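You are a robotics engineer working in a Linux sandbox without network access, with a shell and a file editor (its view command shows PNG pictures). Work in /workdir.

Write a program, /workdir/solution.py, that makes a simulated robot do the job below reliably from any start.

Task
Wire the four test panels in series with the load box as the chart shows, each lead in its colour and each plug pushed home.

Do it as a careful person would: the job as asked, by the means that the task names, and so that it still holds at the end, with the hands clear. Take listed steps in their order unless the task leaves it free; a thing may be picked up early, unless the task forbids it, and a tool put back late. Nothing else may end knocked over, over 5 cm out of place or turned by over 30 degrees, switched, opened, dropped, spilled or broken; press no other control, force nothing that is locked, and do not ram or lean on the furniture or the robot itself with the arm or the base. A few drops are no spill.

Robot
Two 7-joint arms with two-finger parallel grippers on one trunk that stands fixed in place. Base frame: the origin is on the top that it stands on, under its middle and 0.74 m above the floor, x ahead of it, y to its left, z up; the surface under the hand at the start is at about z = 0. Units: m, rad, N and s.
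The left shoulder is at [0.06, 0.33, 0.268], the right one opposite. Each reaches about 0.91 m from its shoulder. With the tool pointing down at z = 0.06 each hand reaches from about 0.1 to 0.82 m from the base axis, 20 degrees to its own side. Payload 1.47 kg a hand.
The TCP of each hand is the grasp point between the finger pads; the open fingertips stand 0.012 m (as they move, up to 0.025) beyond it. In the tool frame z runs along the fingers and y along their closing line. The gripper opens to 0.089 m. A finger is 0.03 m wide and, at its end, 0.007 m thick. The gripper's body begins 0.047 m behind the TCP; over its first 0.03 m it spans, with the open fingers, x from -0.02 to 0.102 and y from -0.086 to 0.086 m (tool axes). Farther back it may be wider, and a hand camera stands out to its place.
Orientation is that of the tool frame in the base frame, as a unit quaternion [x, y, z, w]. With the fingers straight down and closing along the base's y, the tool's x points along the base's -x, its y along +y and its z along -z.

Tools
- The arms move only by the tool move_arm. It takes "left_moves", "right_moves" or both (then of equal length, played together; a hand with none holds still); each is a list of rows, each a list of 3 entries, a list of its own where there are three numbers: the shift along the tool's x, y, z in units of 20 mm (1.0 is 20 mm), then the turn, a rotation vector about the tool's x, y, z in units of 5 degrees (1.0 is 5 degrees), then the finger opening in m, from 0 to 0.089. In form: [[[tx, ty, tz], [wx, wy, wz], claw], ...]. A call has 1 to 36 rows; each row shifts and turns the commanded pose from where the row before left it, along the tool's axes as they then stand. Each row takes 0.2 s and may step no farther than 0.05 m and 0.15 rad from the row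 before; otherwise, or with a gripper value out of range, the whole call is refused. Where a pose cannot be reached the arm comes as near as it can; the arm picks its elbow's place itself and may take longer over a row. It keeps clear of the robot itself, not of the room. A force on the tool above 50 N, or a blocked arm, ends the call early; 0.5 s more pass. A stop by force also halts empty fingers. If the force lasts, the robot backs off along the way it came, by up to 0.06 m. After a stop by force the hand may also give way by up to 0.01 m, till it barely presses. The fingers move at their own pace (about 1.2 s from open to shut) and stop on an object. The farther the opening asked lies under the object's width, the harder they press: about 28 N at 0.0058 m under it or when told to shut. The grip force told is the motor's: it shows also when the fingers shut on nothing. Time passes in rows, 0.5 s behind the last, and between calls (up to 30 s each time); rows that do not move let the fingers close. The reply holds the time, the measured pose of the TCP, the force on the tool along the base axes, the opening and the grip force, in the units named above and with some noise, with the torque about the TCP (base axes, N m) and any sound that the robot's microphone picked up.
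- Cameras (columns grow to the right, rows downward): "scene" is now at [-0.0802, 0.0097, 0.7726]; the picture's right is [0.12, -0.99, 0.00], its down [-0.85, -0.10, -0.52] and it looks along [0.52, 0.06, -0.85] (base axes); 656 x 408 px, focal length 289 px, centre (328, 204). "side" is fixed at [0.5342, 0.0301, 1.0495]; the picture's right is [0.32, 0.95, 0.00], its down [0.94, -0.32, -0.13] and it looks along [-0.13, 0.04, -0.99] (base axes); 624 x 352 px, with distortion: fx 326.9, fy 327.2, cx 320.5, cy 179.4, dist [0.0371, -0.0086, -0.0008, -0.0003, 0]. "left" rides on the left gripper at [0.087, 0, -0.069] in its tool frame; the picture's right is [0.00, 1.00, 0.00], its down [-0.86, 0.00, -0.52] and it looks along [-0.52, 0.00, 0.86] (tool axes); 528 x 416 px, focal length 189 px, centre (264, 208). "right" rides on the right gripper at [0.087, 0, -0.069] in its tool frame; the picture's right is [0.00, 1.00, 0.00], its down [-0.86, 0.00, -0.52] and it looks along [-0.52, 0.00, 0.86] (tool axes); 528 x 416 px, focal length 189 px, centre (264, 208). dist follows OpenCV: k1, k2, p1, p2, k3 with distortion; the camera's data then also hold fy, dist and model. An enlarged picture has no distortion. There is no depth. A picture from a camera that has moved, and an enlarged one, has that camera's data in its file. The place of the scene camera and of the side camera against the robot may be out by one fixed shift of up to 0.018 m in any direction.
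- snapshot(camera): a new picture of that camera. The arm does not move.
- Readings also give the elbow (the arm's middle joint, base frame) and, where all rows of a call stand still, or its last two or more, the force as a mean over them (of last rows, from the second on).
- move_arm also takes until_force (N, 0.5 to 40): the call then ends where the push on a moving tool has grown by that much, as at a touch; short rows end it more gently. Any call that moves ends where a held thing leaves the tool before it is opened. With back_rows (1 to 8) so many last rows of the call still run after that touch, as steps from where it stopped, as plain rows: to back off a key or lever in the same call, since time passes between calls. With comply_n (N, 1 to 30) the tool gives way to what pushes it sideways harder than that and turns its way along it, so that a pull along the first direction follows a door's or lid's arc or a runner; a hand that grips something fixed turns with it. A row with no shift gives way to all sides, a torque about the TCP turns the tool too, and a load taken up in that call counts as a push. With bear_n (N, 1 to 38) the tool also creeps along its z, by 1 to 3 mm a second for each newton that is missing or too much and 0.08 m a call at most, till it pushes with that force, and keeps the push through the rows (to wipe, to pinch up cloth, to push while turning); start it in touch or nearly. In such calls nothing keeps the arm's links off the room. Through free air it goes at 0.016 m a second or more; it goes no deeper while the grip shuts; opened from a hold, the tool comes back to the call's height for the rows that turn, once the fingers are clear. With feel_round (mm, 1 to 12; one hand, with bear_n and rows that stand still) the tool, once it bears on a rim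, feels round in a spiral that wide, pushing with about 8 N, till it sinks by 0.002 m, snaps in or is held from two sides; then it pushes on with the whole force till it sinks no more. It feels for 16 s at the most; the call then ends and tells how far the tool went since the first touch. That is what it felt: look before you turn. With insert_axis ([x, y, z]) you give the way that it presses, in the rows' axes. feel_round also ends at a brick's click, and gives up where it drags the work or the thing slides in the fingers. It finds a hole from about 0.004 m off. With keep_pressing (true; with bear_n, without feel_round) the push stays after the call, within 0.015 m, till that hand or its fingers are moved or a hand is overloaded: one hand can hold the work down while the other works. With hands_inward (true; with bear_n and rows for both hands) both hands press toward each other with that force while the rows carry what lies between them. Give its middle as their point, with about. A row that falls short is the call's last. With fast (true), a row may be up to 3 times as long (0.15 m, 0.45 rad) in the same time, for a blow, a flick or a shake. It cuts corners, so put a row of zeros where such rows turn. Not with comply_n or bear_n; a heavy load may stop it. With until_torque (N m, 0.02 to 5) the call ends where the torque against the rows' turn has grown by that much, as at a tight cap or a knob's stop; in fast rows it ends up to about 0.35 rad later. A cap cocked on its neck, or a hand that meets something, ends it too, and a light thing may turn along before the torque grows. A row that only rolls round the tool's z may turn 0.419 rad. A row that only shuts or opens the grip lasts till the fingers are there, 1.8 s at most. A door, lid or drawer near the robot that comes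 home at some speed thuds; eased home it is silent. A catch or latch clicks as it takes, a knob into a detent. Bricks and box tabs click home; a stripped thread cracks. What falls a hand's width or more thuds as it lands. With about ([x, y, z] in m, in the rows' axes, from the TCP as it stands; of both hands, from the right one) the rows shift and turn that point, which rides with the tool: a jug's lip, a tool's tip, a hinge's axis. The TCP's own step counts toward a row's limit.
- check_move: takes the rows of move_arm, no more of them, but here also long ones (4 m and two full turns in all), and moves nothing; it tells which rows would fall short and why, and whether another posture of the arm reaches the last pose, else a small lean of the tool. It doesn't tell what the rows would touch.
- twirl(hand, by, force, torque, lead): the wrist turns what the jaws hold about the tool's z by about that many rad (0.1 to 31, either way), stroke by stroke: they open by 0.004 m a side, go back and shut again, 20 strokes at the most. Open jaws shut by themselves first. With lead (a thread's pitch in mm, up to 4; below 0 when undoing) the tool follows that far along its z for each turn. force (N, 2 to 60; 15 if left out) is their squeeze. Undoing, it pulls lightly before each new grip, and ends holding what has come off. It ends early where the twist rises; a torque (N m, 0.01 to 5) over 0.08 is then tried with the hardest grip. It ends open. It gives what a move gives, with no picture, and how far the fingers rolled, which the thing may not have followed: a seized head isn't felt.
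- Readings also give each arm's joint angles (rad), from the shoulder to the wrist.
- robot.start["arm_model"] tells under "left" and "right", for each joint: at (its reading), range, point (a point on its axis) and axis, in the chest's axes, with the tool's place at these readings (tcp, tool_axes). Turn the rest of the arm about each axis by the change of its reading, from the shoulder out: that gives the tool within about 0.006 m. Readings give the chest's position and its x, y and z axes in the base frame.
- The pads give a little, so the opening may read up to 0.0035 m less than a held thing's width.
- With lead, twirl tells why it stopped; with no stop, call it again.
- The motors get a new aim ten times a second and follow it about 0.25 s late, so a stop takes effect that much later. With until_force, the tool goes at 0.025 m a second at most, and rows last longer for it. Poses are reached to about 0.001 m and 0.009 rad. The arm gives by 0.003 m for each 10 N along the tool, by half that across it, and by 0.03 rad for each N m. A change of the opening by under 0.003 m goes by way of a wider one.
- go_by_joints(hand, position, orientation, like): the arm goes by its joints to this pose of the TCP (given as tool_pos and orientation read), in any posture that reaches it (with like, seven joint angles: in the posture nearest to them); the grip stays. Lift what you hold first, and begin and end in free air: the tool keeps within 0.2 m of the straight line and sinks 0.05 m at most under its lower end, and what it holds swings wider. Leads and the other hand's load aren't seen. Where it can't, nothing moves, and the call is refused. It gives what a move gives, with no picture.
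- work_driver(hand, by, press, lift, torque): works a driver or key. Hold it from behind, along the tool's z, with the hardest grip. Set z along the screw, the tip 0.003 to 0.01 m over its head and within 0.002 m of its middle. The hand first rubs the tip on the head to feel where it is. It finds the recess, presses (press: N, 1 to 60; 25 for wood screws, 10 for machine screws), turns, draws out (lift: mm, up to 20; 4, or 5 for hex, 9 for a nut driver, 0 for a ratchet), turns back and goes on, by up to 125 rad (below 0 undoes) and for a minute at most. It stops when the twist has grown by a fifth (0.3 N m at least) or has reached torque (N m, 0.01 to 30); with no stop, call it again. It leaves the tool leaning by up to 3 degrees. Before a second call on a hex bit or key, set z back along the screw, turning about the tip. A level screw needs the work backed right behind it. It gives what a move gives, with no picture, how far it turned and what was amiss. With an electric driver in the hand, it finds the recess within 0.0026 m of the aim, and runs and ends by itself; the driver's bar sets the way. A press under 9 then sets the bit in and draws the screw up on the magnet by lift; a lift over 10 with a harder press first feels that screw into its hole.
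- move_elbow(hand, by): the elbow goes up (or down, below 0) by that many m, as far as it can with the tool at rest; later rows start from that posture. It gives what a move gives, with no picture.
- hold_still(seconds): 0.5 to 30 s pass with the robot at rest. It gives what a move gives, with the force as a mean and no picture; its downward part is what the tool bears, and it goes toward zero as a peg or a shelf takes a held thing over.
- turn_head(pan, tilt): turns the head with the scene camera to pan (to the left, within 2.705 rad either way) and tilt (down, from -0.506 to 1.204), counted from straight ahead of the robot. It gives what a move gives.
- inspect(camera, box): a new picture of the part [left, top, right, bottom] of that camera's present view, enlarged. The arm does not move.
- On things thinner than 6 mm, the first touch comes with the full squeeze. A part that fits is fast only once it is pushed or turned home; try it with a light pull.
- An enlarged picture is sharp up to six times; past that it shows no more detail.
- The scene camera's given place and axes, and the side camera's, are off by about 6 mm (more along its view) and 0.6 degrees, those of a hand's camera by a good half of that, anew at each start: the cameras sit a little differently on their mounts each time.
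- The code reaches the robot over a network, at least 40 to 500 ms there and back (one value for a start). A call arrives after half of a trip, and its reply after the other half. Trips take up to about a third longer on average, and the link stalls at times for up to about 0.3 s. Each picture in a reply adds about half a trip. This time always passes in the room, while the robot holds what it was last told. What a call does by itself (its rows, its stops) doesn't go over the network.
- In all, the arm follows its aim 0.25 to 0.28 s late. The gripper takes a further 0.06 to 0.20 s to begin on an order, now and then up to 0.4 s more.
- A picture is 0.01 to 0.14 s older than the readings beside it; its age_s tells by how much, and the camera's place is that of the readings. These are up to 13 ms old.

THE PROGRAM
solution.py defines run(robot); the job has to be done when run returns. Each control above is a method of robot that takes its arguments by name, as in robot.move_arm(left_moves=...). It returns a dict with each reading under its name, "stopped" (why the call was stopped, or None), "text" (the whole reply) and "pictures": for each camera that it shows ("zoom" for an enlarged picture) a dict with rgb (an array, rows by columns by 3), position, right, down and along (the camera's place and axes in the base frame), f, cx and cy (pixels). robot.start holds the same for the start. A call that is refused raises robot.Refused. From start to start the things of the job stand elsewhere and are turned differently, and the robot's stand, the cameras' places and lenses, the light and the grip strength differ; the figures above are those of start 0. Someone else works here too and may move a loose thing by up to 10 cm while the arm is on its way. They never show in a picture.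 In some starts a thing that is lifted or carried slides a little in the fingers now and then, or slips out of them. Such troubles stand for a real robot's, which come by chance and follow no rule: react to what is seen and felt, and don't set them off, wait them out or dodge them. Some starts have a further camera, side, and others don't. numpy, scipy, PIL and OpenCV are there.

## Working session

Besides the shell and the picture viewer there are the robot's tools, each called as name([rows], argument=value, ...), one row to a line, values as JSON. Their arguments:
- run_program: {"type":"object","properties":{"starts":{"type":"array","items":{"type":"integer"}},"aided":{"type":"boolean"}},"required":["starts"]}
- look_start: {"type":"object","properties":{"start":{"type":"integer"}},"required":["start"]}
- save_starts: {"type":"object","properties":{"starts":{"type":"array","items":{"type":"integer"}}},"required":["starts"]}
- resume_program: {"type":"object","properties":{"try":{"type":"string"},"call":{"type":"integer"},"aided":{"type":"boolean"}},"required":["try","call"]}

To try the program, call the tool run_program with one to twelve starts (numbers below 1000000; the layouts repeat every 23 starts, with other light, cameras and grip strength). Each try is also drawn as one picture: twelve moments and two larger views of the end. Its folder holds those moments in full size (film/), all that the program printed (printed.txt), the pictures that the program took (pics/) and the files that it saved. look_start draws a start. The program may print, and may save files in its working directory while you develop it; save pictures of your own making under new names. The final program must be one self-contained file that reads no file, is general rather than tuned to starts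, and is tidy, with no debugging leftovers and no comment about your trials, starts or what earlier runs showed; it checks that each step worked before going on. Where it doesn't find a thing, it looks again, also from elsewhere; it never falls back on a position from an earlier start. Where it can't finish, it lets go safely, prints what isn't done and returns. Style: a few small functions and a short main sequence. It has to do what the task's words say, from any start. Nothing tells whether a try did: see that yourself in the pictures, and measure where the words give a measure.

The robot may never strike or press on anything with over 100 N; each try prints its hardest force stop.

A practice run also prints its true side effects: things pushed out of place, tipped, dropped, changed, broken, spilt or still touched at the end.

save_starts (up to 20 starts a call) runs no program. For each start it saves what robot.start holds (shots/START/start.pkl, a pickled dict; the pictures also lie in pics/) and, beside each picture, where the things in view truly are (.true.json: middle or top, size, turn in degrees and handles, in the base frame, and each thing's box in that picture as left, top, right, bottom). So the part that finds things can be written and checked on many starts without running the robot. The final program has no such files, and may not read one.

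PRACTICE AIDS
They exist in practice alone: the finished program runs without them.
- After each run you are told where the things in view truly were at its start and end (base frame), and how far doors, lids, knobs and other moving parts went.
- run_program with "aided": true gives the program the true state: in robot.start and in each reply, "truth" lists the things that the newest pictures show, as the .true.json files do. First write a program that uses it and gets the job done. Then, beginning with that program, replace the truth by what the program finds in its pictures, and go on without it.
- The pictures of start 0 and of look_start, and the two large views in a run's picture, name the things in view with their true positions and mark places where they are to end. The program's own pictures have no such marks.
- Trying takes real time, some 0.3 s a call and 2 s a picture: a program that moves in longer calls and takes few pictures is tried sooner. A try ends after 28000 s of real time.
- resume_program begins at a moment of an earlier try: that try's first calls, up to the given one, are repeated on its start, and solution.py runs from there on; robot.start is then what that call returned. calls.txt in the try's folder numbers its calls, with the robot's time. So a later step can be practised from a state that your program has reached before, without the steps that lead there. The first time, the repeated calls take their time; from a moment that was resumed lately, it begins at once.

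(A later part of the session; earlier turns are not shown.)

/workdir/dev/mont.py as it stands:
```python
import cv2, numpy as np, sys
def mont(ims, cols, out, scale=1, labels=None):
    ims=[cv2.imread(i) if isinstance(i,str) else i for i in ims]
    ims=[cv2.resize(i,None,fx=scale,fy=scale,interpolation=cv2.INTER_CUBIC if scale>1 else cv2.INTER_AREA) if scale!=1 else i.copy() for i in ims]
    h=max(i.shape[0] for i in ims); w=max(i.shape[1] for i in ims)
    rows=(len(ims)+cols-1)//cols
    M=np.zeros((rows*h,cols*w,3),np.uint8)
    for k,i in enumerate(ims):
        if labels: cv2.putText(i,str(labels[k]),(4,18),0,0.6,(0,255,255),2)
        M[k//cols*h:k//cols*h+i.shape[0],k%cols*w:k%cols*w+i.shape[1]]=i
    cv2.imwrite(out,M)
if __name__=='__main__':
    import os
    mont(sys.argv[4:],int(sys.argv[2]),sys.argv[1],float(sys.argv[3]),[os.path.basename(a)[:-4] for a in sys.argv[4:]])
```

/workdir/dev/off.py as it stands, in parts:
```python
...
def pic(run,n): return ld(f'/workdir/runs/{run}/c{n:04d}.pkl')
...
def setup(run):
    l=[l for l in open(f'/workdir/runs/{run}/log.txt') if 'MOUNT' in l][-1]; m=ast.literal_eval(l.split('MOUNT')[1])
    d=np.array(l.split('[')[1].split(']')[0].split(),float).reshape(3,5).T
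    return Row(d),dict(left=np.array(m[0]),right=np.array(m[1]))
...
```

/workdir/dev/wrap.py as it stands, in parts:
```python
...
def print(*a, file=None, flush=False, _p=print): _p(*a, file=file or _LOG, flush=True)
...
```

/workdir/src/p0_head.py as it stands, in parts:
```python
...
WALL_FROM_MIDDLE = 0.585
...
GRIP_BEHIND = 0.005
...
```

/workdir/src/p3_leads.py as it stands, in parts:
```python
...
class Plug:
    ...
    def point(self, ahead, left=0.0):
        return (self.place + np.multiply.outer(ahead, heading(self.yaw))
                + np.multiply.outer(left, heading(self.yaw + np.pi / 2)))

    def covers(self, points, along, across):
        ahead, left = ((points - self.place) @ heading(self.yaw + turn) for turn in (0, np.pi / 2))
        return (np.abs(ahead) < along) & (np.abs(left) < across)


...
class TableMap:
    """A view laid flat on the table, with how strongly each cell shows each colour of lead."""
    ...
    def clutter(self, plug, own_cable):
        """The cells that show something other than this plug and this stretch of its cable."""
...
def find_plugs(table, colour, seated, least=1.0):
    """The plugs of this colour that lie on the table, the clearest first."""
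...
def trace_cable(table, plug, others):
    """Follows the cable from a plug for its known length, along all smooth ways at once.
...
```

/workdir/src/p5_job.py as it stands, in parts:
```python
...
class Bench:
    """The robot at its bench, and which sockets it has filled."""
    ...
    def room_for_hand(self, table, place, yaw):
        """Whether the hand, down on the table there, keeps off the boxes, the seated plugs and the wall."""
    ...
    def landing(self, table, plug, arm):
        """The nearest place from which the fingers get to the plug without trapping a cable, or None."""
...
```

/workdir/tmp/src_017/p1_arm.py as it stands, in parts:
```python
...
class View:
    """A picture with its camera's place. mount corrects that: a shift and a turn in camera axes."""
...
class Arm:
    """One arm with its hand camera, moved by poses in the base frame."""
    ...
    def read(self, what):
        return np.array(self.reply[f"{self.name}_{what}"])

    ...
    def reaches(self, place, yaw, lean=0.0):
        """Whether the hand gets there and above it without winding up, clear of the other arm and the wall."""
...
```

```bash
cd /workdir && cat dev/ev.sh; dev/ev.sh 021_start140 200 262 '' 330
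```

```text
#!/bin/bash
# ev.sh run lo hi [pattern]
awk -v lo=$2 -v hi=$3 '/^[0-9]+ /{n=$1} n>=lo&&n<=hi' /workdir/runs/$1/log.txt | grep -E "${4:-^(SURVEY|MAKE|PLUG_IN|PICK|HELD|DRAW|UNPLUG|TROUBLE)}" | sed -E 's/wire_up>persist>(lay_wire>)?//; s/plug_in>//; s/ +/ /g; s/ 0.0065\]/]/; s/extra \[\]//' | cut -c1-${5:-150}
SURVEY 202 [2-1 c4 L384 m40] [8-7 c5 L384 m39] [3-6 c3 L388 m42] 
SURVEY 206 [1.43-1.41 c4 L384 m26] 
PLUG_IN red [0.3096 0.3317] -20 -> 4
PICK 208 score 1.41 None 
TROUBLE there is no room to grip a red plug
SURVEY 211 [1.43-1.41 c4 L380 m25] 
PLUG_IN red [0.3093 0.3316] -20 -> 4
DRAW OUT 70 [0.2317 0.4816] -0.09912440884115625
TROUBLE a lead got caught or slipped out while it was carried
TROUBLE the left arm was stopped on its way
TROUBLE the left arm was stopped on its way
TROUBLE the left arm was stopped on its way
TROUBLE the left arm was stopped on its way
TROUBLE the left arm was stopped on its way
TROUBLE the left arm was stopped on its way
TROUBLE the left arm was stopped on its way
TROUBLE the left arm was stopped on its way
TROUBLE the left arm was stopped on its way
TROUBLE the left arm was stopped on its way
TROUBLE the left arm was stopped on its way
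TROUBLE the left arm was stopped on its way
TROUBLE the left arm was stopped on its way
TROUBLE the left arm was stopped on its way
SURVEY 255 [1.32-1.23 c4 L380 m25] 
PLUG_IN black [ 0.3196 -0.3332] 23 -> 5
PICK 257 score 1.25 (0.0, 0.0, 0.0) 
```

```bash
cd /workdir && cat runs/021_start140/printed.txt; cat dev/wrap.py | head -90
```

```text
# ---- development wrapper (not part of the final program)
import pickle as _pk, time as _tm, traceback as _tb
def print(*a, file=None, flush=False, _p=print): _p(*a, file=file or _LOG, flush=True)
_LOG = open('log.txt', 'w')
def log(*a):
    with np.printoptions(precision=4, suppress=True, linewidth=250):
        print(*a, file=_LOG, flush=True)
BUDGET = 750
class _Budget(BaseException): pass
class _Spy:
    def __init__(s, r):
        s._r = r; s.start = r.start; s.Refused = r.Refused; s.n = 0; s.last = r.start; s.truth = r.start.get('truth'); s.t0 = _tm.time()
    def __getattr__(s, name):
        f = getattr(s._r, name)
        def g(**kw):
            s.n += 1
            if s.n == BUDGET: raise _Budget()
            who = '>'.join(x.name for x in _tb.extract_stack()[:-1] if x.name not in ('send', 'take_picture', '<listcomp>'))
            who = who.split('run>')[-1]
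            try: r = f(**kw)
            except Exception as e:
                log(s.n, who, name, 'REFUSED', e); raise
            if r.get('truth'): s.truth = r['truth']
            if name in ('snapshot', 'inspect'):
                P = dict(list(r['pictures'].values())[0]); rgb = P.pop('rgb')
                P.update(png=cv2.imencode('.png', rgb)[1], who=who, kw=kw, truth=r.get('truth'), read={k: v for k, v in s.last.items() if k.startswith(('left', 'right'))})
                _pk.dump(P, open(f'c{s.n:04d}.pkl', 'wb')); log(s.n, who, name, kw)
            elif name == 'check_move': log(s.n, who, r['text'][-300:].replace('\n', '|'))
            else:
                s.last = r
                h = kw.get('hand') or ('left' if 'left_moves' in kw else 'right')
                extra = [l[:90] for l in r['text'].split('\n') if not l.startswith(('t:', 'left_', 'right_', 'chest', 'head', 'left joints', 'right joints', 'truth'))]
                A = Rotation.from_quat(r[h + '_orientation']).as_matrix()
                log(s.n, who, h[0].upper(), f"t={r['t']}", r[h + '_tool_pos'], f"yaw {np.degrees(np.arctan2(A[1,0],A[0,0])):.1f} F", r[h + '_force'], 'w', r[h + '_width'], 'ey', r[h + '_elbow'][1], {k: v for k, v in kw.items() if k in ('until_force', 'bear_n', 'feel_round')} or '', extra or '')
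            return r
        return g
_run = run
def run(robot):
    global SPY
    SPY = _Spy(robot)
    try: _run(SPY)
    except _Budget: log('TROUBLE BUDGET')
    except Exception: log('TROUBLE CRASH', _tb.format_exc()); raise
    finally: log('real', round(_tm.time() - SPY.t0), 'cpu', round(_tm.process_time()))
def _draw(T, plugs):
    im = np.ascontiguousarray(T.rgb.astype('u1')[..., ::-1]); im[T.off_table > 0] //= 2
    px = lambda p: np.round((p[..., :2] - T.corner)[..., ::-1] / T.CELL).astype(np.int32)
    cols = [(0, 255, 0), (0, 255, 255), (255, 0, 255), (255, 255, 0), (255, 255, 255), (0, 128, 255)]; done = []; k = 0
    for p in plugs:
        cv2.polylines(im, [px(p.point(np.array([-.014, .014, .028, .014, -.014]), np.array([.009, .009, 0, -.009, -.009])))], True, (0, 255, 0))
        if p.cable is not None and p not in done:
            cv2.polylines(im, [px(p.cable)], False, cols[k % 6]); k += 1; done.append(p.mate)
    return im[::-1, ::-1]
def _tp(): return [(t['name'][:-5], np.array(t['centre']), t['yaw'] + 90, t.get('tilt')) for t in SPY.truth or [] if 'plug' in t['name']]
def _nm(p): return 'x' if p is None else p.socket if p.socket is not None else '%.2f' % p.score
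def log_survey(T, plugs, loose):
    cv2.imwrite(f's{SPY.n:04d}.png', _draw(T, plugs))
    log('SURVEY', SPY.n, ' '.join(f"[{_nm(p)}-{_nm(p.mate)} c{p.cost:.0f} L{len(p.cable)*4} m{p.certainty:.0f}]" for p in plugs if p.mate is None or plugs.index(p) < plugs.index(p.mate)), 'extra', [round(float(p.score), 2) for p in loose if p not in plugs])
def log_pick(T, p, landing):
    cv2.imwrite(f'k{SPY.n:04d}.png', _draw(T, [p])); e = ''
    if _tp():
        t = min(_tp(), key=lambda t: np.linalg.norm(t[1] - p.place)); d = (p.point(0.002) - t[1]) * 1000
        e = f"err along {d @ heading(p.yaw):.1f} left {d @ heading(p.yaw + np.pi / 2):.1f} yaw {np.degrees(wrap(p.yaw - np.radians(t[2]))):.0f} tilt {t[3]} z {t[1][2]}"
    log('PICK', SPY.n, 'score %.2f' % p.score, landing and (float(landing.ahead), float(landing.left), round(float(landing.draw_back), 3)), e)
def log_held(arm, pin, pitch=0.0, note=''):
    e = ''
    if _tp():
        t = min(_tp(), key=lambda t: np.linalg.norm(t[1] - arm.position)); a = np.radians(t[3] - 90); e = ('true tip', (arm.axes.T @ (t[1] - arm.position + 0.026 * np.array([np.cos(a), 0, np.sin(a)])) * 1000).round(1), 'pitch', t[3] - 90)
    log('HELD', SPY.n, 'pin', (pin * 1000).round(1), 'pitch %.1f' % np.degrees(pitch), note, *e)
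def log_home(row, socket, body, end):
    e = ''
    if _tp():
        t = min(_tp(), key=lambda t: np.linalg.norm(t[1] - row.sockets[socket])); e = (t[0], ((t[1] - row.sockets[socket]) * 1000).round(1), t[3])
    log('HOME', SPY.n, socket, 'body %.3f out %.1f' % (body, end * 1000), *e)
def log_end(b):
    if b.row is None: return
    f = View(take_picture(SPY, 'scene'))
    P = take_picture(SPY, 'scene', box_around(f, np.array([b.row.point(0.25, 0.36), b.row.point(0.25, -0.36), b.row.point(-0.05, 0, 0.06)])))
    cv2.imwrite('end.png', P['rgb'][..., ::-1])
    if _tp():
        for k, s in enumerate(b.row.sockets):
            t = min(_tp(), key=lambda t: np.linalg.norm(t[1] - s)); log('END', k, t[0], ((t[1] - s) * 1000).round(1), t[2], t[3])
    cv2.imwrite('chart.png', take_picture(SPY, 'scene', box_around(f, np.array([b.row.point(-0.25, 0.3, 0.48), b.row.point(-0.25, -0.3, 0.48), b.row.point(0, 0, 0.0)])))['rgb'][..., ::-1])
```

```bash
cd /workdir && dev/ev.sh 021_start140 206 258 . 360
```

```text
206 survey>map_table>look inspect {'camera': 'left', 'box': [264, 52, 462, 208]}
SURVEY 206 [1.43-1.41 c4 L384 m26] 
PLUG_IN red [0.3096 0.3317] -20 -> 4
207 pick>swing L t=495.4 [0.3046, 0.3339, 0.1498] yaw -19.8 F [0.2, 0.2, 0.4] w 0.0251 ey 0.3277 
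208 pick>look_at>look inspect {'camera': 'left', 'box': [181, 102, 346, 233]}
PICK 208 score 1.41 None 
Trying again: there is no room to grip a red plug.
TROUBLE there is no room to grip a red plug
209 survey>map_table>swing_camera>swing L t=499.7 [0.2603, 0.2239, 0.4811] yaw -0.0 F [0.2, 0.3, -0.5] w 0.0251 ey 0.3931 
210 survey>map_table>look inspect {'camera': 'left', 'box': [66, 52, 264, 208]}
211 survey>map_table>look inspect {'camera': 'left', 'box': [264, 52, 462, 208]}
SURVEY 211 [1.43-1.41 c4 L380 m25] 
PLUG_IN red [0.3093 0.3316] -20 -> 4
DRAW OUT 70 [0.2317 0.4816] -0.09912440884115625
212 draw_out>grip_cable>swing L t=507.6 [0.2313, 0.4817, 0.1506] yaw -5.5 F [0.1, -0.5, 0.4] w 0.0251 ey 0.2083 
213 draw_out>grip_cable>move L t=509.1 [0.2322, 0.4807, 0.0821] yaw -5.6 F [0.0, -0.2, -0.4] w 0.016 ey 0.2421 
214 draw_out>grip_cable>settle>move L t=510.2 [0.2309, 0.4816, 0.081] yaw -6.1 F [0.4, 0.7, -0.3] w 0.016 ey 0.2417 
215 draw_out>grip_cable>settle>move L t=511.2 [0.2321, 0.4817, 0.0812] yaw -5.6 F [0.0, 0.2, 0.2] w 0.016 ey 0.2443 
216 draw_out>grip_cable>settle>move L t=512.3 [0.2322, 0.4819, 0.0821] yaw -5.6 F [0.3, 0.1, -0.3] w 0.016 ey 0.2436 
217 draw_out>grip_cable>move L t=516.1 [0.2313, 0.4833, 0.0265] yaw -5.6 F [0.3, 0.4, 0.3] w 0.016 ey 0.3031 {'until_force': 4} 
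218 draw_out>grip_cable>set_claw>rest L t=517.7 [0.2313, 0.4833, 0.0265] yaw -5.6 F [0.7, -0.1, 0.5] w 0.0031 ey 0.3031 
219 draw_out>put_aside>carry>move L t=526.6 [0.2209, 0.3688, 0.0786] yaw -5.6 F [0.7, 0.9, -0.5] w 0.0031 ey 0.4988 {'until_force': 5} ['the left forearm leant on something, up to 57 N', 'hardest press of base, trunk or arm so far: 56 N', 'stops so far: 1', 'stopped in row 10 (left hand): the arm was blocked (forearm on something outside); the com']
220 draw_out>put_aside>carry>move L t=528.3 [0.2236, 0.4024, 0.0794] yaw -5.5 F [-0.7, 0.1, 0.1] w 0.0031 ey 0.4844 ['the left forearm leant on something, up to 16 N', 'hardest press of base, trunk or arm so far: 56 N', 'stops so far: 1']
Trying again: a lead got caught or slipped out while it was carried.
TROUBLE a lead got caught or slipped out while it was carried
221 free_hand>lay_down>move L t=531.4 [0.2238, 0.4021, 0.0283] yaw -5.6 F [0.6, -0.8, 0.1] w 0.0031 ey 0.4807 {'until_force': 3} ['hardest press of base, trunk or arm so far: 56 N', 'stops so far: 1']
222 free_hand>lay_down>let_go>set_claw>rest L t=532.8 [0.2246, 0.4019, 0.0285] yaw -5.6 F [0.0, 0.3, 0.3] w 0.0246 ey 0.4831 ['hardest press of base, trunk or arm so far: 56 N', 'stops so far: 1']
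223 free_hand>lay_down>let_go>move L t=533.8 [0.2235, 0.4019, 0.0295] yaw -5.6 F [0.5, 0.2, 0.1] w 0.0246 ey 0.483 {'until_force': 8} ['left hand out of reach, approached as far as the arm can: row 1 (row 1: joint 4 at its end', 'hardest press of base, trunk or arm so far: 56 N', 'stops so far: 1']
224 free_hand>lay_down>let_go>rise>move L t=535.6 [0.2214, 0.4024, 0.1019] yaw -5.6 F [0.2, -1.4, 0.2] w 0.0246 ey 0.4825 ['the left forearm leant on something, up to 44 N', 'hardest press of base, trunk or arm so far: 56 N', 'stops so far: 2', 'stopped in row 5 (left hand): the arm was blocked (forearm on something outside); the comm']
225 free_hand>rise>move L t=536.7 [0.2203, 0.3999, 0.1037] yaw -5.6 F [0.8, -0.3, 0.0] w 0.0246 ey 0.4836 ['the left forearm leant on something, up to 35 N', 'hardest press of base, trunk or arm so far: 56 N', 'stops so far: 3', 'stopped in row 2 (left hand): the arm was blocked; the commanded pose is now the measured ']
226 survey>map_table>swing_camera>swing L t=537.9 [0.2175, 0.4009, 0.1046] yaw -5.0 F [-0.9, -0.4, 0.2] w 0.0246 ey 0.4828 ['the left forearm leant on something, up to 65 N', 'hardest press of base, trunk or arm so far: 60 N', 'stops so far: 4', 'stopped (left hand): the arm was blocked (forearm on something outside); the commanded pos']
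Trying again: the left arm was stopped on its way.
TROUBLE the left arm was stopped on its way
227 free_hand>rise>move L t=539.1 [0.2161, 0.3983, 0.1083] yaw -5.2 F [-0.9, -0.2, 0.8] w 0.0246 ey 0.4827 ['the left forearm leant on something, up to 36 N', 'hardest press of base, trunk or arm so far: 60 N', 'stops so far: 5', 'stopped in row 2 (left hand): the arm was blocked (forearm on something outside); the comm']
228 survey>map_table>swing_camera>swing L t=540.2 [0.2147, 0.398, 0.1072] yaw -5.0 F [0.7, -0.3, 0.2] w 0.0246 ey 0.4833 ['the left forearm leant on something, up to 38 N', 'hardest press of base, trunk or arm so far: 60 N', 'stops so far: 6', 'stopped (left hand): the arm was blocked (forearm on something outside); the commanded pos']
Trying again: the left arm was stopped on its way.
TROUBLE the left arm was stopped on its way
229 free_hand>rise>move L t=541.4 [0.2138, 0.3952, 0.1101] yaw -5.0 F [0.2, 0.2, -1.3] w 0.0246 ey 0.4822 ['the left forearm leant on something, up to 43 N', 'hardest press of base, trunk or arm so far: 60 N', 'stops so far: 7', 'stopped in row 2 (left hand): the arm was blocked (forearm on something outside); the comm']
230 survey>map_table>swing_camera>swing L t=542.5 [0.2124, 0.3952, 0.1103] yaw -4.6 F [1.4, 0.0, 0.3] w 0.0246 ey 0.4821 ['the left forearm leant on something, up to 43 N', 'hardest press of base, trunk or arm so far: 60 N', 'stops so far: 8', 'stopped (left hand): the arm was blocked (forearm on something outside); the commanded pos']
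Trying again: the left arm was stopped on its way.
TROUBLE the left arm was stopped on its way
231 free_hand>rise>move L t=543.7 [0.2108, 0.3928, 0.1139] yaw -4.7 F [0.5, 0.2, -0.9] w 0.0246 ey 0.4819 ['the left forearm leant on something, up to 31 N', 'hardest press of base, trunk or arm so far: 60 N', 'stops so far: 9', 'stopped in row 2 (left hand): the arm was blocked (forearm on something outside); the comm']
232 survey>map_table>swing_camera>swing L t=544.9 [0.2073, 0.3951, 0.1165] yaw -3.7 F [0.0, -0.2, -0.5] w 0.0246 ey 0.4793 ['the left forearm leant on something, up to 40 N', 'hardest press of base, trunk or arm so far: 60 N', 'stops so far: 10', 'stopped (left hand): the arm was blocked (forearm on something outside); the commanded pos']
Trying again: the left arm was stopped on its way.
TROUBLE the left arm was stopped on its way
233 free_hand>rise>move L t=546.2 [0.2065, 0.3935, 0.123] yaw -3.7 F [0.0, 0.0, -1.2] w 0.0246 ey 0.4827 ['the left forearm leant on something, up to 33 N', 'hardest press of base, trunk or arm so far: 60 N', 'stops so far: 11', 'stopped in row 2 (left hand): the arm was blocked (forearm on something outside); the comm']
234 survey>map_table>swing_camera>swing L t=547.4 [0.2054, 0.3942, 0.1247] yaw -3.1 F [-0.4, 0.8, 0.7] w 0.0246 ey 0.4804 ['the left forearm leant on something, up to 33 N', 'hardest press of base, trunk or arm so far: 60 N', 'stops so far: 12', 'stopped (left hand): the arm was blocked (forearm on something outside); the commanded pos']
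Trying again: the left arm was stopped on its way.
TROUBLE the left arm was stopped on its way
235 free_hand>rise>move L t=548.5 [0.2037, 0.3921, 0.1266] yaw -3.2 F [0.3, 0.3, 0.2] w 0.0246 ey 0.4804 ['the left forearm leant on something, up to 35 N', 'hardest press of base, trunk or arm so far: 60 N', 'stops so far: 13', 'stopped in row 1 (left hand): the arm was blocked (forearm on something outside); the comm']
236 survey>map_table>swing_camera>swing L t=549.7 [0.2033, 0.395, 0.1298] yaw -2.6 F [0.2, -0.1, -0.1] w 0.0246 ey 0.476 ['the left forearm leant on something, up to 33 N', 'hardest press of base, trunk or arm so far: 60 N', 'stops so far: 14', 'stopped (left hand): the arm was blocked (forearm on something outside); the commanded pos']
Trying again: the left arm was stopped on its way.
TROUBLE the left arm was stopped on its way
237 free_hand>rise>move L t=550.8 [0.2024, 0.3926, 0.1313] yaw -2.6 F [-0.4, 0.3, 0.0] w 0.0246 ey 0.4813 ['the left forearm leant on something, up to 46 N', 'hardest press of base, trunk or arm so far: 60 N', 'stops so far: 15', 'stopped in row 1 (left hand): the arm was blocked (forearm on something outside); the comm']
238 survey>map_table>swing_camera>swing L t=552.0 [0.2008, 0.3924, 0.132] yaw -2.3 F [-0.1, 0.6, 0.1] w 0.0246 ey 0.4784 ['the left forearm leant on something, up to 35 N', 'hardest press of base, trunk or arm so far: 60 N', 'stops so far: 16', 'stopped (left hand): the arm was blocked (forearm on something outside); the commanded pos']
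Trying again: the left arm was stopped on its way.
TROUBLE the left arm was stopped on its way
239 free_hand>rise>move L t=553.1 [0.2, 0.3904, 0.1341] yaw -2.3 F [-0.5, 0.2, 0.4] w 0.0246 ey 0.4784 ['the left forearm leant on something, up to 36 N', 'hardest press of base, trunk or arm so far: 60 N', 'stops so far: 17', 'stopped in row 1 (left hand): the arm was blocked; the commanded pose is now the measured ']
240 survey>map_table>swing_camera>swing L t=554.3 [0.1985, 0.3909, 0.1351] yaw -1.9 F [-0.9, 0.0, 0.7] w 0.0246 ey 0.4815 ['the left forearm leant on something, up to 37 N', 'hardest press of base, trunk or arm so far: 60 N', 'stops so far: 18', 'stopped (left hand): the arm was blocked (forearm on something outside); the commanded pos']
Trying again: the left arm was stopped on its way.
TROUBLE the left arm was stopped on its way
241 free_hand>rise>move L t=555.5 [0.1967, 0.3887, 0.1389] yaw -2.1 F [0.2, 0.2, -0.5] w 0.0246 ey 0.4772 ['the left forearm leant on something, up to 43 N', 'hardest press of base, trunk or arm so far: 60 N', 'stops so far: 19', 'stopped in row 1 (left hand): the arm was blocked (forearm on something outside); the comm']
242 survey>map_table>swing_camera>swing L t=556.7 [0.1959, 0.3895, 0.1413] yaw -1.5 F [-0.1, -0.2, -0.1] w 0.0246 ey 0.48 ['the left forearm leant on something, up to 24 N', 'hardest press of base, trunk or arm so far: 60 N', 'stops so far: 20', 'stopped (left hand): the arm was blocked (forearm on something outside); the commanded pos']
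Trying again: the left arm was stopped on its way.
TROUBLE the left arm was stopped on its way
243 free_hand>rise>move L t=557.8 [0.1953, 0.3885, 0.1435] yaw -1.5 F [-0.1, -0.5, 0.1] w 0.0246 ey 0.4815 ['the left forearm leant on something, up to 38 N', 'hardest press of base, trunk or arm so far: 60 N', 'stops so far: 21', 'stopped in row 1 (left hand): the arm was blocked (forearm on something outside); the comm']
244 survey>map_table>swing_camera>swing L t=559.0 [0.1939, 0.3879, 0.1439] yaw -1.1 F [-0.6, -0.5, 0.6] w 0.0246 ey 0.4805 ['the left forearm leant on something, up to 44 N', 'hardest press of base, trunk or arm so far: 60 N', 'stops so far: 22', 'stopped (left hand): the arm was blocked (forearm on something outside); the commanded pos']
Trying again: the left arm was stopped on its way.
TROUBLE the left arm was stopped on its way
245 free_hand>rise>move L t=560.4 [0.1919, 0.3859, 0.1472] yaw -1.3 F [0.4, -1.1, -0.9] w 0.0246 ey 0.4805 ['the left forearm leant on something, up to 49 N', 'hardest press of base, trunk or arm so far: 60 N', 'stops so far: 23', 'stopped in row 1 (left hand): the arm was blocked (forearm on something outside); the comm']
246 survey>map_table>use>park>rise>move L t=561.6 [0.191, 0.385, 0.15] yaw -1.3 F [-1.0, 0.3, -0.9] w 0.0246 ey 0.4782 ['the left forearm leant on something, up to 27 N', 'hardest press of base, trunk or arm so far: 60 N', 'stops so far: 24', 'stopped in row 1 (left hand): the arm was blocked; the commanded pose is now the measured ']
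247 survey>map_table>use>park>swing L t=562.8 [0.1904, 0.3869, 0.1515] yaw -1.0 F [0.1, -0.2, 0.2] w 0.0246 ey 0.4774 ['the left forearm leant on something, up to 16 N', 'hardest press of base, trunk or arm so far: 60 N', 'stops so far: 25', 'stopped (left hand): the arm was blocked (forearm on something outside); the commanded pos']
Trying again: the left arm was stopped on its way.
TROUBLE the left arm was stopped on its way
248 survey>map_table>use>park>rise>move L t=564.0 [0.1898, 0.3848, 0.1539] yaw -1.0 F [0.2, -0.1, 0.4] w 0.0246 ey 0.4788 ['the left forearm leant on something, up to 42 N', 'hardest press of base, trunk or arm so far: 60 N', 'stops so far: 26', 'stopped in row 1 (left hand): the arm was blocked (forearm on something outside); the comm']
249 survey>map_table>use>park>swing L t=565.1 [0.1898, 0.3865, 0.156] yaw -0.6 F [-0.1, -1.0, 0.2] w 0.0246 ey 0.4803 ['the left forearm leant on something, up to 15 N', 'hardest press of base, trunk or arm so far: 60 N', 'stops so far: 27', 'stopped (left hand): the arm was blocked; the commanded pose is now the measured one']
Trying again: the left arm was stopped on its way.
TROUBLE the left arm was stopped on its way
250 survey>map_table>use>park>swing L t=566.3 [0.1888, 0.3877, 0.1568] yaw -0.5 F [0.2, -0.4, 0.6] w 0.0246 ey 0.478 ['the left forearm leant on something, up to 33 N', 'hardest press of base, trunk or arm so far: 60 N', 'stops so far: 28', 'stopped (left hand): the arm was blocked (forearm on something outside); the commanded pos']
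Trying again: the left arm was stopped on its way.
TROUBLE the left arm was stopped on its way
251 survey>map_table>use>park>swing L t=567.6 [0.1888, 0.3942, 0.1659] yaw 0.7 F [0.2, 0.6, -0.2] w 0.0246 ey 0.4746 ['the left forearm leant on something, up to 31 N', 'hardest press of base, trunk or arm so far: 60 N', 'stops so far: 29', 'stopped (left hand): the arm was blocked; the commanded pose is now the measured one']
Trying again: the left arm was stopped on its way.
TROUBLE the left arm was stopped on its way
252 survey>map_table>use>park>swing L t=570.2 [0.3398, 0.3295, 0.4999] yaw 0.1 F [-0.4, 0.3, 0.5] w 0.0246 ey 0.3281 ['the left forearm leant on something, up to 14 N', 'hardest press of base, trunk or arm so far: 60 N', 'stops so far: 29']
253 survey>map_table>swing_camera>swing R t=571.9 [0.2212, -0.2287, 0.481] yaw 0.0 F [0.2, -0.5, 0.6] w 0.0247 ey -0.4119 ['hardest press of base, trunk or arm so far: 60 N', 'stops so far: 29']
254 survey>map_table>look inspect {'camera': 'right', 'box': [66, 52, 264, 208]}
255 survey>map_table>look inspect {'camera': 'right', 'box': [264, 52, 462, 208]}
SURVEY 255 [1.32-1.23 c4 L380 m25] 
PLUG_IN black [ 0.3196 -0.3332] 23 -> 5
256 pick>swing R t=579.3 [0.3152, -0.3347, 0.1498] yaw 23.0 F [0.8, -0.7, -1.5] w 0.0247 ey -0.3319 ['hardest press of base, trunk or arm so far: 60 N', 'stops so far: 29']
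257 pick>look_at>look inspect {'camera': 'right', 'box': [188, 106, 350, 233]}
PICK 257 score 1.25 (0.0, 0.0, 0.0) 
258 pick>grip_plug>move R t=582.4 [0.315, -0.3339, 0.072] yaw 25.7 F [-0.2, 0.6, 1.0] w 0.0247 ey -0.3301 ['hardest press of base, trunk or arm so far: 60 N', 'stops so far: 29']
```

```bash
cd /workdir && ls runs/021_start140 | grep -v '^c0' | tr '\n' ' '; ls runs/021_start140/film; cat dev/seq.py
```

```text
calls.txt chart.png end.png film film.png k0042.png k0047.png k0052.png k0078.png k0083.png k0110.png k0134.png k0159.png k0183.png k0208.png k0257.png k0283.png k0340.png k0345.png k0350.png k0391.png k0430.png log.txt pics printed.txt s0032.png s0036.png s0039.png s0045.png s0050.png s0076.png s0081.png s0104.png s0107.png s0132.png s0153.png s0156.png s0180.png s0202.png s0206.png s0211.png s0255.png s0281.png s0307.png s0310.png s0318.png s0326.png s0338.png s0343.png s0348.png s0369.png s0389.png s0409.png s0427.png s0452.png s0461.png s0468.png s0476.png s0484.png s0496.png s0505.png solution.py 00_0s.png
01_36s.png
02_84s.png
03_149s.png
04_195s.png
05_286s.png
06_359s.png
07_511s.png
08_638s.png
09_887s.png
10_1042s.png
11_1133s.png
import sys,glob,os,cv2; sys.path.insert(0,'/workdir/dev')
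from mont import mont
I=[];N=[]
for a in sys.argv[1:]:
    run,lo,hi,*x=a.split(':'); x=int(x[0]) if x else 220
    for f in sorted(glob.glob(f"/workdir/runs/{run.replace('_','_start')}/s[0-9]*.png")):
        n=int(os.path.basename(f)[1:5])
        if int(lo)<=n<=int(hi): I.append(cv2.imread(f)[:350,x:x+520]); N.append(f"{run[4:]}:{n}")
mont(I,4,'/workdir/tmp/a.png',0.7,N)
```

```bash
cd /workdir && python3 - <<'E'
import sys,cv2; sys.path.insert(0,'dev')
from mont import mont
d='runs/021_start140/'
N=['s0032','s0206','s0338','s0348','s0369','s0389']
mont([cv2.imread(d+n+'.png') for n in N],2,'tmp/a.png',0.8,N)
N=['k0042','k0047','k0052','k0078','k0083','k0208','k0340','k0345','k0350','k0391']
mont([cv2.imread(d+n+'.png') for n in N],5,'tmp/b.png',1.3,N)
E
grep -m3 -E '^(row|cal)' runs/021_start140/log.txt | cut -c1-250; dev/ev.sh 021_start140 30 100; dev/ev.sh 021_start140 330 460
```

```text
row 0.8738661 [0.364 0.032 0.034]
cal 32 0.00048317558077164315 0 [ 0.3671  0.3674  0.3676  0.368   0.3682  0.2972  0.1621  0.027  -0.1082 -0.2433  0.0342  0.034   0.034   0.034   0.0341] MOUNT [[-0.00011, 0.00285, -0.00327, 0.00895, -0.00068, -0.00065], [-0.00377, -0.00142, -0.00606
cal 32 0.00048653747537079415 0 [ 0.3671  0.3674  0.3676  0.368   0.3682  0.2972  0.1621  0.027  -0.1081 -0.2433  0.0342  0.034   0.034   0.034   0.0341] MOUNT [[-0.00013, 0.00284, -0.00325, 0.00893, -0.00065, -0.00065], [-0.00378, -0.00142, -0.00605
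SURVEY 32 [1.43-1.42 c4 L380 m26] 
SURVEY 36 [1.31-1.22 c4 L380 m26] 
SURVEY 39 [1.39-1.38 c4 L384 m26] [1.38-1.36 c4 L384 m16] [1.36-1.35 c5 L384 m16] 
PLUG_IN blue [0.2771 0.217] 0 -> 1
PICK 42 score 1.37 None 
TROUBLE there is no room to grip a blue plug
SURVEY 45 [1.38-1.38 c5 L384 m25] [1.37-1.36 c5 L384 m16] [1.36-1.35 c5 L384 m16] 
PLUG_IN blue [0.2761 0.2161] 0 -> 1
PICK 47 score 1.37 None 
TROUBLE there is no room to grip a blue plug
SURVEY 50 [1.39-1.38 c5 L384 m25] [1.37-1.36 c4 L384 m16] [1.36-1.35 c5 L384 m16] 
PLUG_IN blue [0.2688 0.0959] -3 -> 2
PICK 52 score 1.35 (0.0, 0.0, 0.025) 
HELD 64 pin [35.9 0. 21.9] pitch -0.6 level 21.8 face 21.9
SURVEY 76 [2-1.36 c5 L384 m24] [1.37-1.36 c5 L384 m16] [1.37-1.36 c5 L384 m16] 
PLUG_IN blue [0.2767 0.218] -16 -> 1
PICK 78 score 1.36 None 
TROUBLE there is no room to grip a blue plug
SURVEY 81 [2-1.35 c5 L384 m25] [1.37-1.35 c5 L384 m15] [1.36-1.35 c5 L384 m15] 
PLUG_IN blue [0.2763 0.219] -14 -> 1
PICK 83 score 1.36 (0.0, -0.015, 0.0) 
HELD 92 pin [34. 0. 25.9] pitch -1.7 level 25.5 face 20.0
SURVEY 338 [1.44-1.42 c5 L380 m24] 
PLUG_IN red [0.3092 0.3289] 8 -> 4
PICK 340 score 1.41 None 
TROUBLE there is no room to grip a red plug
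SURVEY 343 [1.43-1.43 c5 L384 m25] 
PLUG_IN red [0.3096 0.3286] 7 -> 4
PICK 345 score 1.41 None 
TROUBLE there is no room to grip a red plug
SURVEY 348 [1.43-1.42 c5 L384 m25] 
PLUG_IN red [0.3458 0.3874] -4 -> 0
PICK 350 score 1.41 (-0.016, 0.0, 0.041) 
HELD 359 pin [32.6 0. 24.6] pitch -0.9 level 24.4 face 18.6
SURVEY 369 [0-1.43 c6 L384 m23] 
PLUG_IN red [0.3109 0.3259] 36 -> 4
DRAW OUT 10 [0.2568 0.2846] 0.665274010036778
SURVEY 389 [0-1.41 c6 L380 m23] 
PLUG_IN red [0.2711 0.2301] 46 -> 4
PICK 391 score 1.35 (-0.004, 0.0, 0.029) 
HELD 401 pin [27.9 0. 26.3] pitch -5.7 level 24.9 face 14.0
TROUBLE the plug has shifted in the fingers
SURVEY 409 [0-1.41 c5 L380 m25] 
PLUG_IN red [0.2561 0.1968] -3 -> 4
DRAW OUT 4 [0.2122 0.1992] -0.22136407001645295
SURVEY 427 [0-1.40 c4 L384 m27] 
PLUG_IN red [0.2208 0.0986] -30 -> 4
PICK 430 score 1.42 (-0.016, 0.0, 0.041) 
HELD 441 pin [34.4 0. 27.1] pitch -6.9 level 25.4 face 20.5
SURVEY 452 [0-4 c5 L396 m40] 
```

View /workdir/tmp/a.png

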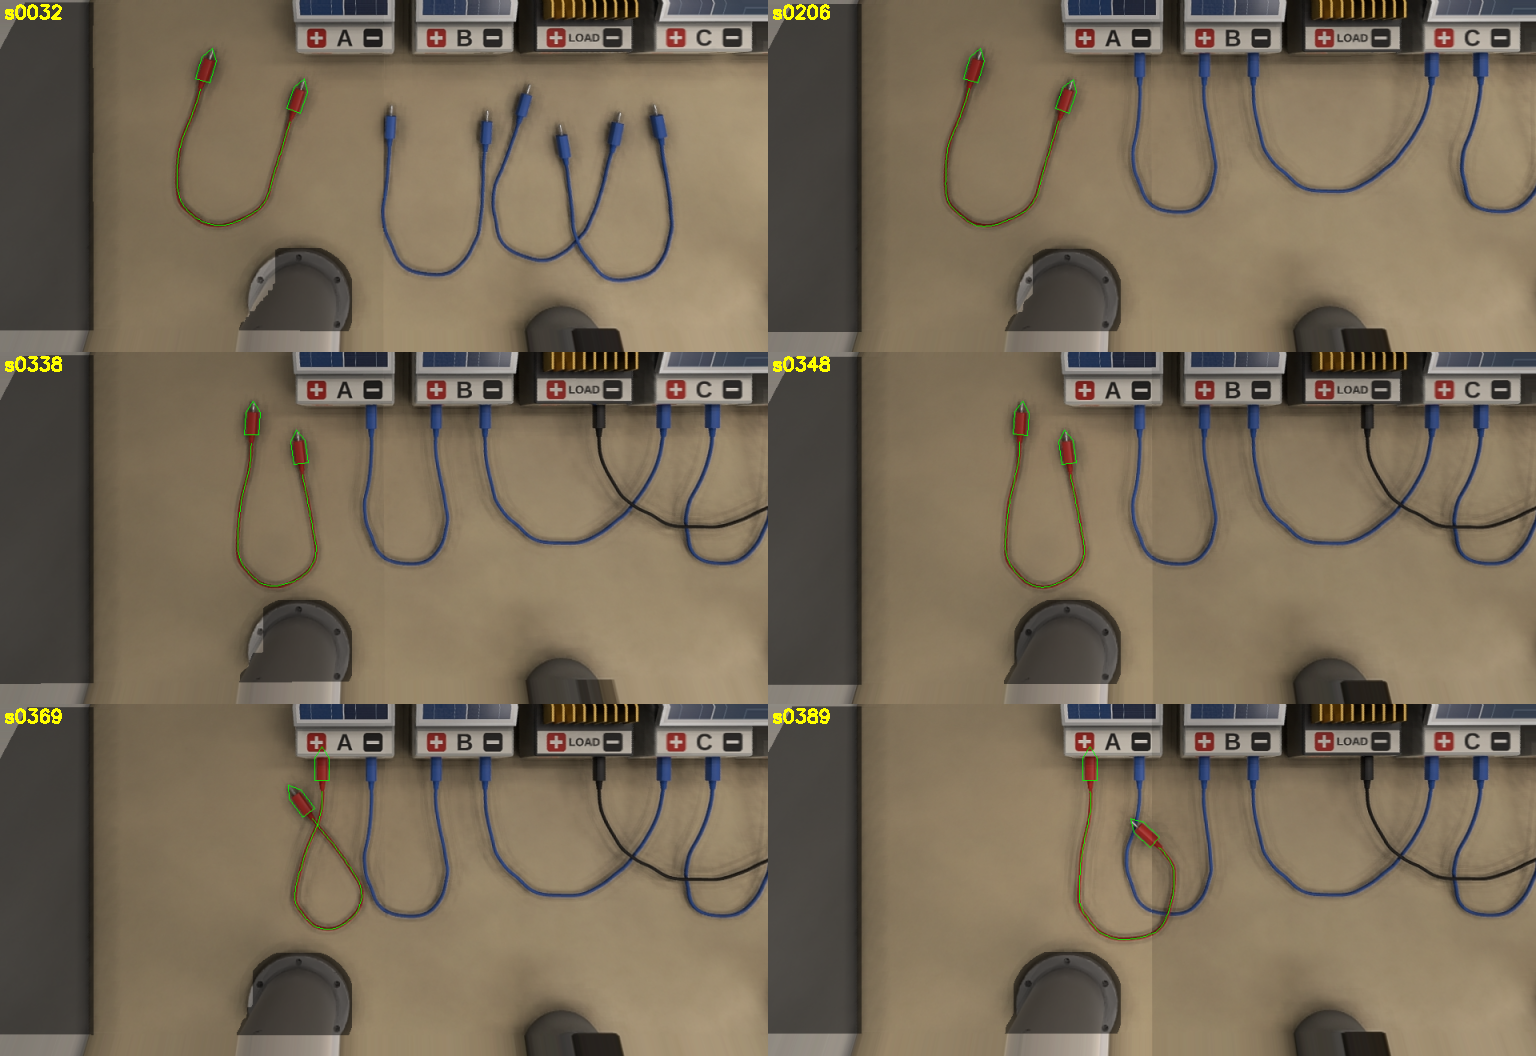

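View /workdir/tmp/b.png

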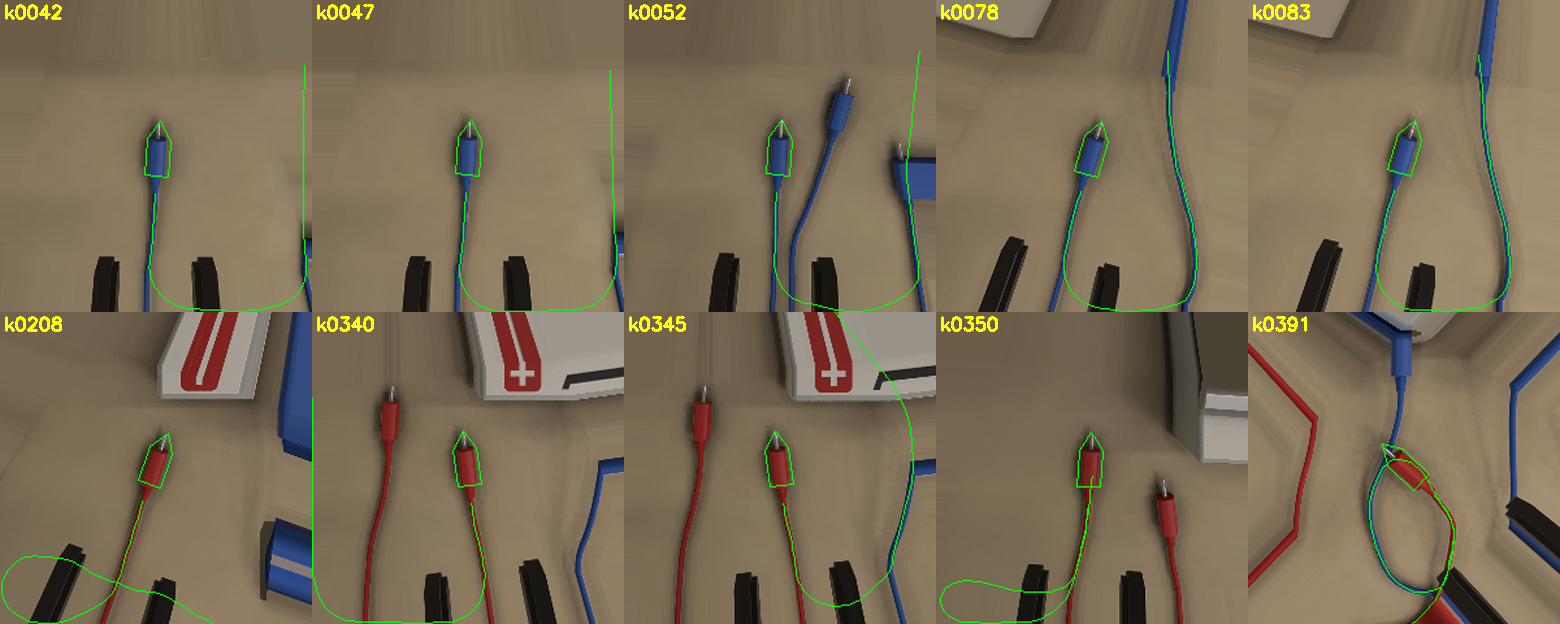

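```bash
cd /workdir && ls dev; cat dev/land.py
```

```text
build.sh
cal.py
chk_open.py
ed.py
ends.py
ev.sh
geo.py
held.py
inject.py
kin.py
land.py
lay.py
lib0.py
lib1.py
m2.py
main_collect.py
mont.py
off.py
probe_head.py
seq.py
sum.py
t1.py
top.py
wrap.py
import glob,re,collections,sys
S=collections.defaultdict(list)
for d in sorted(sum([glob.glob(f'/workdir/runs/{r}_*') for r in sys.argv[1:]],[])):
    L=open(d+'/log.txt').read().split('\n')
    for i,l in enumerate(L):
        m=re.match(r'PICK (\d+) score \S+ \((\S+), (\S+), (\S+)\)',l)
        if not m: continue
        a,b,c=[float(eval(x)) for x in m.groups()[1:]]; res='ok'; w=None
        for k in L[i+1:]:
            if k.startswith('SURVEY'): break
            if 'grip_plug>set_claw' in k: w=re.search(r' w (\S+)',k).group(1); F=re.search(r'F \[(.*?)\]',k).group(1).split(',')[2]
            if k.startswith('TROUBLE'): res=k[8:30]; break
        kind=('left' if b else '')+('ahead' if a>0 else 'behind' if a<0 else '')+('+draw' if c else '')
        S[kind].append((d.split('/')[-1].replace('start',''),int(m.group(1)),a,b,res,w,F))
for k,v in S.items():
    print(k or 'plain',len(v),collections.Counter(x[4] for x in v))
    for x in v:
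        if 'left' in k or x[4]!='ok': print('    ',x)
```

```bash
cd /workdir && cat dev/off.py; cat dev/kin.py | head -60; cat dev/inject.py
```

```text
import sys,glob,pickle,os; sys.path.insert(0,'/workdir/dev')
from mont import mont
for _f in sorted(glob.glob('/workdir/src/p*.py')): exec(compile(open(_f).read(),_f,'exec'))
np.set_printoptions(precision=4,suppress=True,linewidth=200)
log=print
def ld(p):
    P=pickle.load(open(p,'rb')); P['rgb']=cv2.imdecode(P['png'],1); P['n']=int(os.path.basename(p)[1:5]); return P
def pics(run): return [ld(p) for p in sorted(glob.glob(f'/workdir/runs/{run}/c*.pkl'))]
def pic(run,n): return ld(f'/workdir/runs/{run}/c{n:04d}.pkl')
def bgr(P): return np.ascontiguousarray(P['rgb'][...,::-1])
def tplugs(P): return [(t['name'][:-5],np.array(t['centre']),t['yaw']+90,t['tilt']) for t in P['truth'] or [] if 'plug' in t['name']]
def draw(T,plugs):
    im=np.ascontiguousarray(T.rgb.astype('u1')[...,::-1])
    px=lambda p: np.round((p[...,:2]-T.corner)[...,::-1]/T.CELL).astype(np.int32)
    cols=[(0,255,0),(0,255,255),(255,0,255),(255,255,0),(255,255,255),(0,128,255)]; done=[];k=0
    for p in plugs:
        cv2.polylines(im,[px(p.point(np.array([-.014,.014,.028,.014,-.014]),np.array([.009,.009,0,-.009,-.009])))],True,(0,255,0))
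        if p.cable is not None and p not in done:
            cv2.polylines(im,[px(p.cable)],False,cols[k%6]); k+=1; done.append(p.mate)
    return im[::-1,::-1]
def err(p,P):
    c=[(np.linalg.norm((t[1]-p.point(0.002))[:2]),t) for t in tplugs(P) if t[0]==p.colour]
    if not c: return 'none'
    d,t=min(c,key=lambda a:a[0]); return f"{d*1000:.1f}mm/{np.degrees(wrap(p.yaw-np.radians(t[2]))):.0f}d"
import ast
def setup(run):
    l=[l for l in open(f'/workdir/runs/{run}/log.txt') if 'MOUNT' in l][-1]; m=ast.literal_eval(l.split('MOUNT')[1])
    d=np.array(l.split('[')[1].split(']')[0].split(),float).reshape(3,5).T
    return Row(d),dict(left=np.array(m[0]),right=np.array(m[1]))
def smap(r,n):
    row,M=setup(r); a,b=pic(r,n-1),pic(r,n)
    v=View(dict(a,rgb=np.hstack([a['rgb'],b['rgb']])),M[a['kw']['camera']]); return row,TableMap(v,row,v.origin-0.13*row.inward,np.array([.22,.48]))
import numpy as np
from scipy.spatial.transform import Rotation as Rot
from scipy.optimize import least_squares
def fk(M,q):
    R=np.eye(3); t=np.array([0,0,0.268]); pts=[]
    for a,p,q0,qq in zip(M['axis'],M['point'],M['at'],q):
        p=np.array(p); pts.append(R@p+t)
        r=Rot.from_rotvec(np.array(a)/np.linalg.norm(a)*(qq-q0)).as_matrix()
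        t=t+R@(p-r@p); R=R@r
    return R@np.array(M['tcp'])+t, R@np.array(M['tool_axes']).T, np.array(pts)
def ik(M,p,R,q0,w=1e-3):
    def f(q):
        a,b,_=fk(M,q)
        return np.r_[a-p,0.3*Rot.from_matrix(b@R.T).as_rotvec(),w*q[2]*10,w*0.1*(q-q0)]
    r=least_squares(f,q0); return r.x,np.abs(r.fun[:6]).max()
_S = dict(ins=0, once=set())
def _once(k):
    if k in _S['once']: return False
    _S['once'].add(k); log('TROUBLE INJECT', k); return True
_insert, _held, _push, _home = insert_plug, held_pin, push_in, looks_home
def insert_plug(arm, *a):
    _S['ins'] += 1
    if _S['ins'] in (1, 9) and _once(('drop', _S['ins'])): arm.set_claw(0.03); arm.set_claw(0.0)
    return _insert(arm, *a)
def held_pin(*a):
    pin, pitch = _held(*a)
    if _S['ins'] == 4 and _once('pitch+'): pitch += 0.2
    if _S['ins'] == 6 and _once('pitch-'): pitch -= 0.22
    return pin, pitch
def push_in(arm, row, force, **o):
    if _S['ins'] == 3 and force == 18 and _once('nopush'): return
    if _S['ins'] == 6 and force == 22 and (_once('weak1') or _once('weak2')): return
    _push(arm, row, force, **o)
def looks_home(arm, row, s):
    return _home(arm, row, s) and not (s in (0, 6, 9) and _once(('look', s)))
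```

```bash
cd /workdir && cat > tmp/q.py <<'E'
exec(open('/workdir/dev/off.py').read())
import re
class FR: start={}; Refused=Exception
def bench(r):
    row,M=setup(r); b=Bench.__new__(Bench); b.row=row; b.filled={}; b.arms=[Arm(FR,'left'),Arm(FR,'right')]; b.arm=b.arms[0]
    for a in b.arms: a.mount=M[a.name]; a.wall_y=row.middle[1]+WALL_FROM_MIDDLE
    return b
def close(r,n,col,pl,yaw):
    b=bench(r); P=pic(r,n); arm=[a for a in b.arms if a.name==P['kw']['camera']][0]
    plug=Plug(col,np.array([*pl,0.0065]),np.radians(yaw))
    T=TableMap(View(P,arm.mount),b.row,plug.place,np.array([.12,.12]))
    near=[o for o in find_plugs(T,col,[],least=.85) if plug.covers(o.place,.025,.009)][0]
    near.cable=trace_cable(T,near,[])[None][1]
    return b,arm,T,near,P
if __name__=='__main__':
    I=[];N=[]
    for r,n,col,pl,yaw in [('021_start140',42,'blue',(.2771,.217),0),('021_start140',78,'blue',(.2767,.218),-16),('021_start140',208,'red',(.3096,.3317),-20),('021_start140',340,'red',(.3092,.3289),8)]:
        b,arm,T,near,P=close(r,n,col,pl,yaw)
        cl=T.clutter(near,near.cable[:25]); g=near.point(-GRIP_BEHIND)
        print(n,arm.name,arm.reaches(g,near.yaw),b.room_for_hand(T,g,near.yaw),b.landing(T,near,arm),arm.wall_y,np.linalg.norm((g-arm.shoulder)[:2]))
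        im=np.ascontiguousarray(T.rgb.astype('u1')[...,::-1]); I.append(im[::-1,::-1].copy()); im[cl]=(0,255,255); I.append(im[::-1,::-1]); N+=[str(n)]*2
    mont(I,4,'/workdir/tmp/a.png',1.6,N)
E
python3 tmp/q.py; grep -B3 'PICK.*None' runs/021_start{148,157}/log.txt | grep -E 'PLUG_IN|PICK'
```

```text
42 left True True None 0.5827300605743133 0.23935753546334274
78 left True True None 0.5827300605743133 0.23812679785876198
208 left True True None 0.5827300605743133 0.24492527750510953
340 left True True None 0.5827300605743133 0.24424120362095394
runs/021_start148/log.txt-PLUG_IN blue [0.2888 0.2462 0.0065] 1 -> 1
runs/021_start148/log.txt:PICK 92 score 1.37 None 
runs/021_start148/log.txt-PLUG_IN blue [0.2882 0.2467 0.0065] 2 -> 1
runs/021_start148/log.txt:PICK 97 score 1.39 None 
runs/021_start157/log.txt-PLUG_IN blue [0.2807 0.2379 0.0065] 23 -> 1
runs/021_start157/log.txt:PICK 72 score 1.36 None 
```

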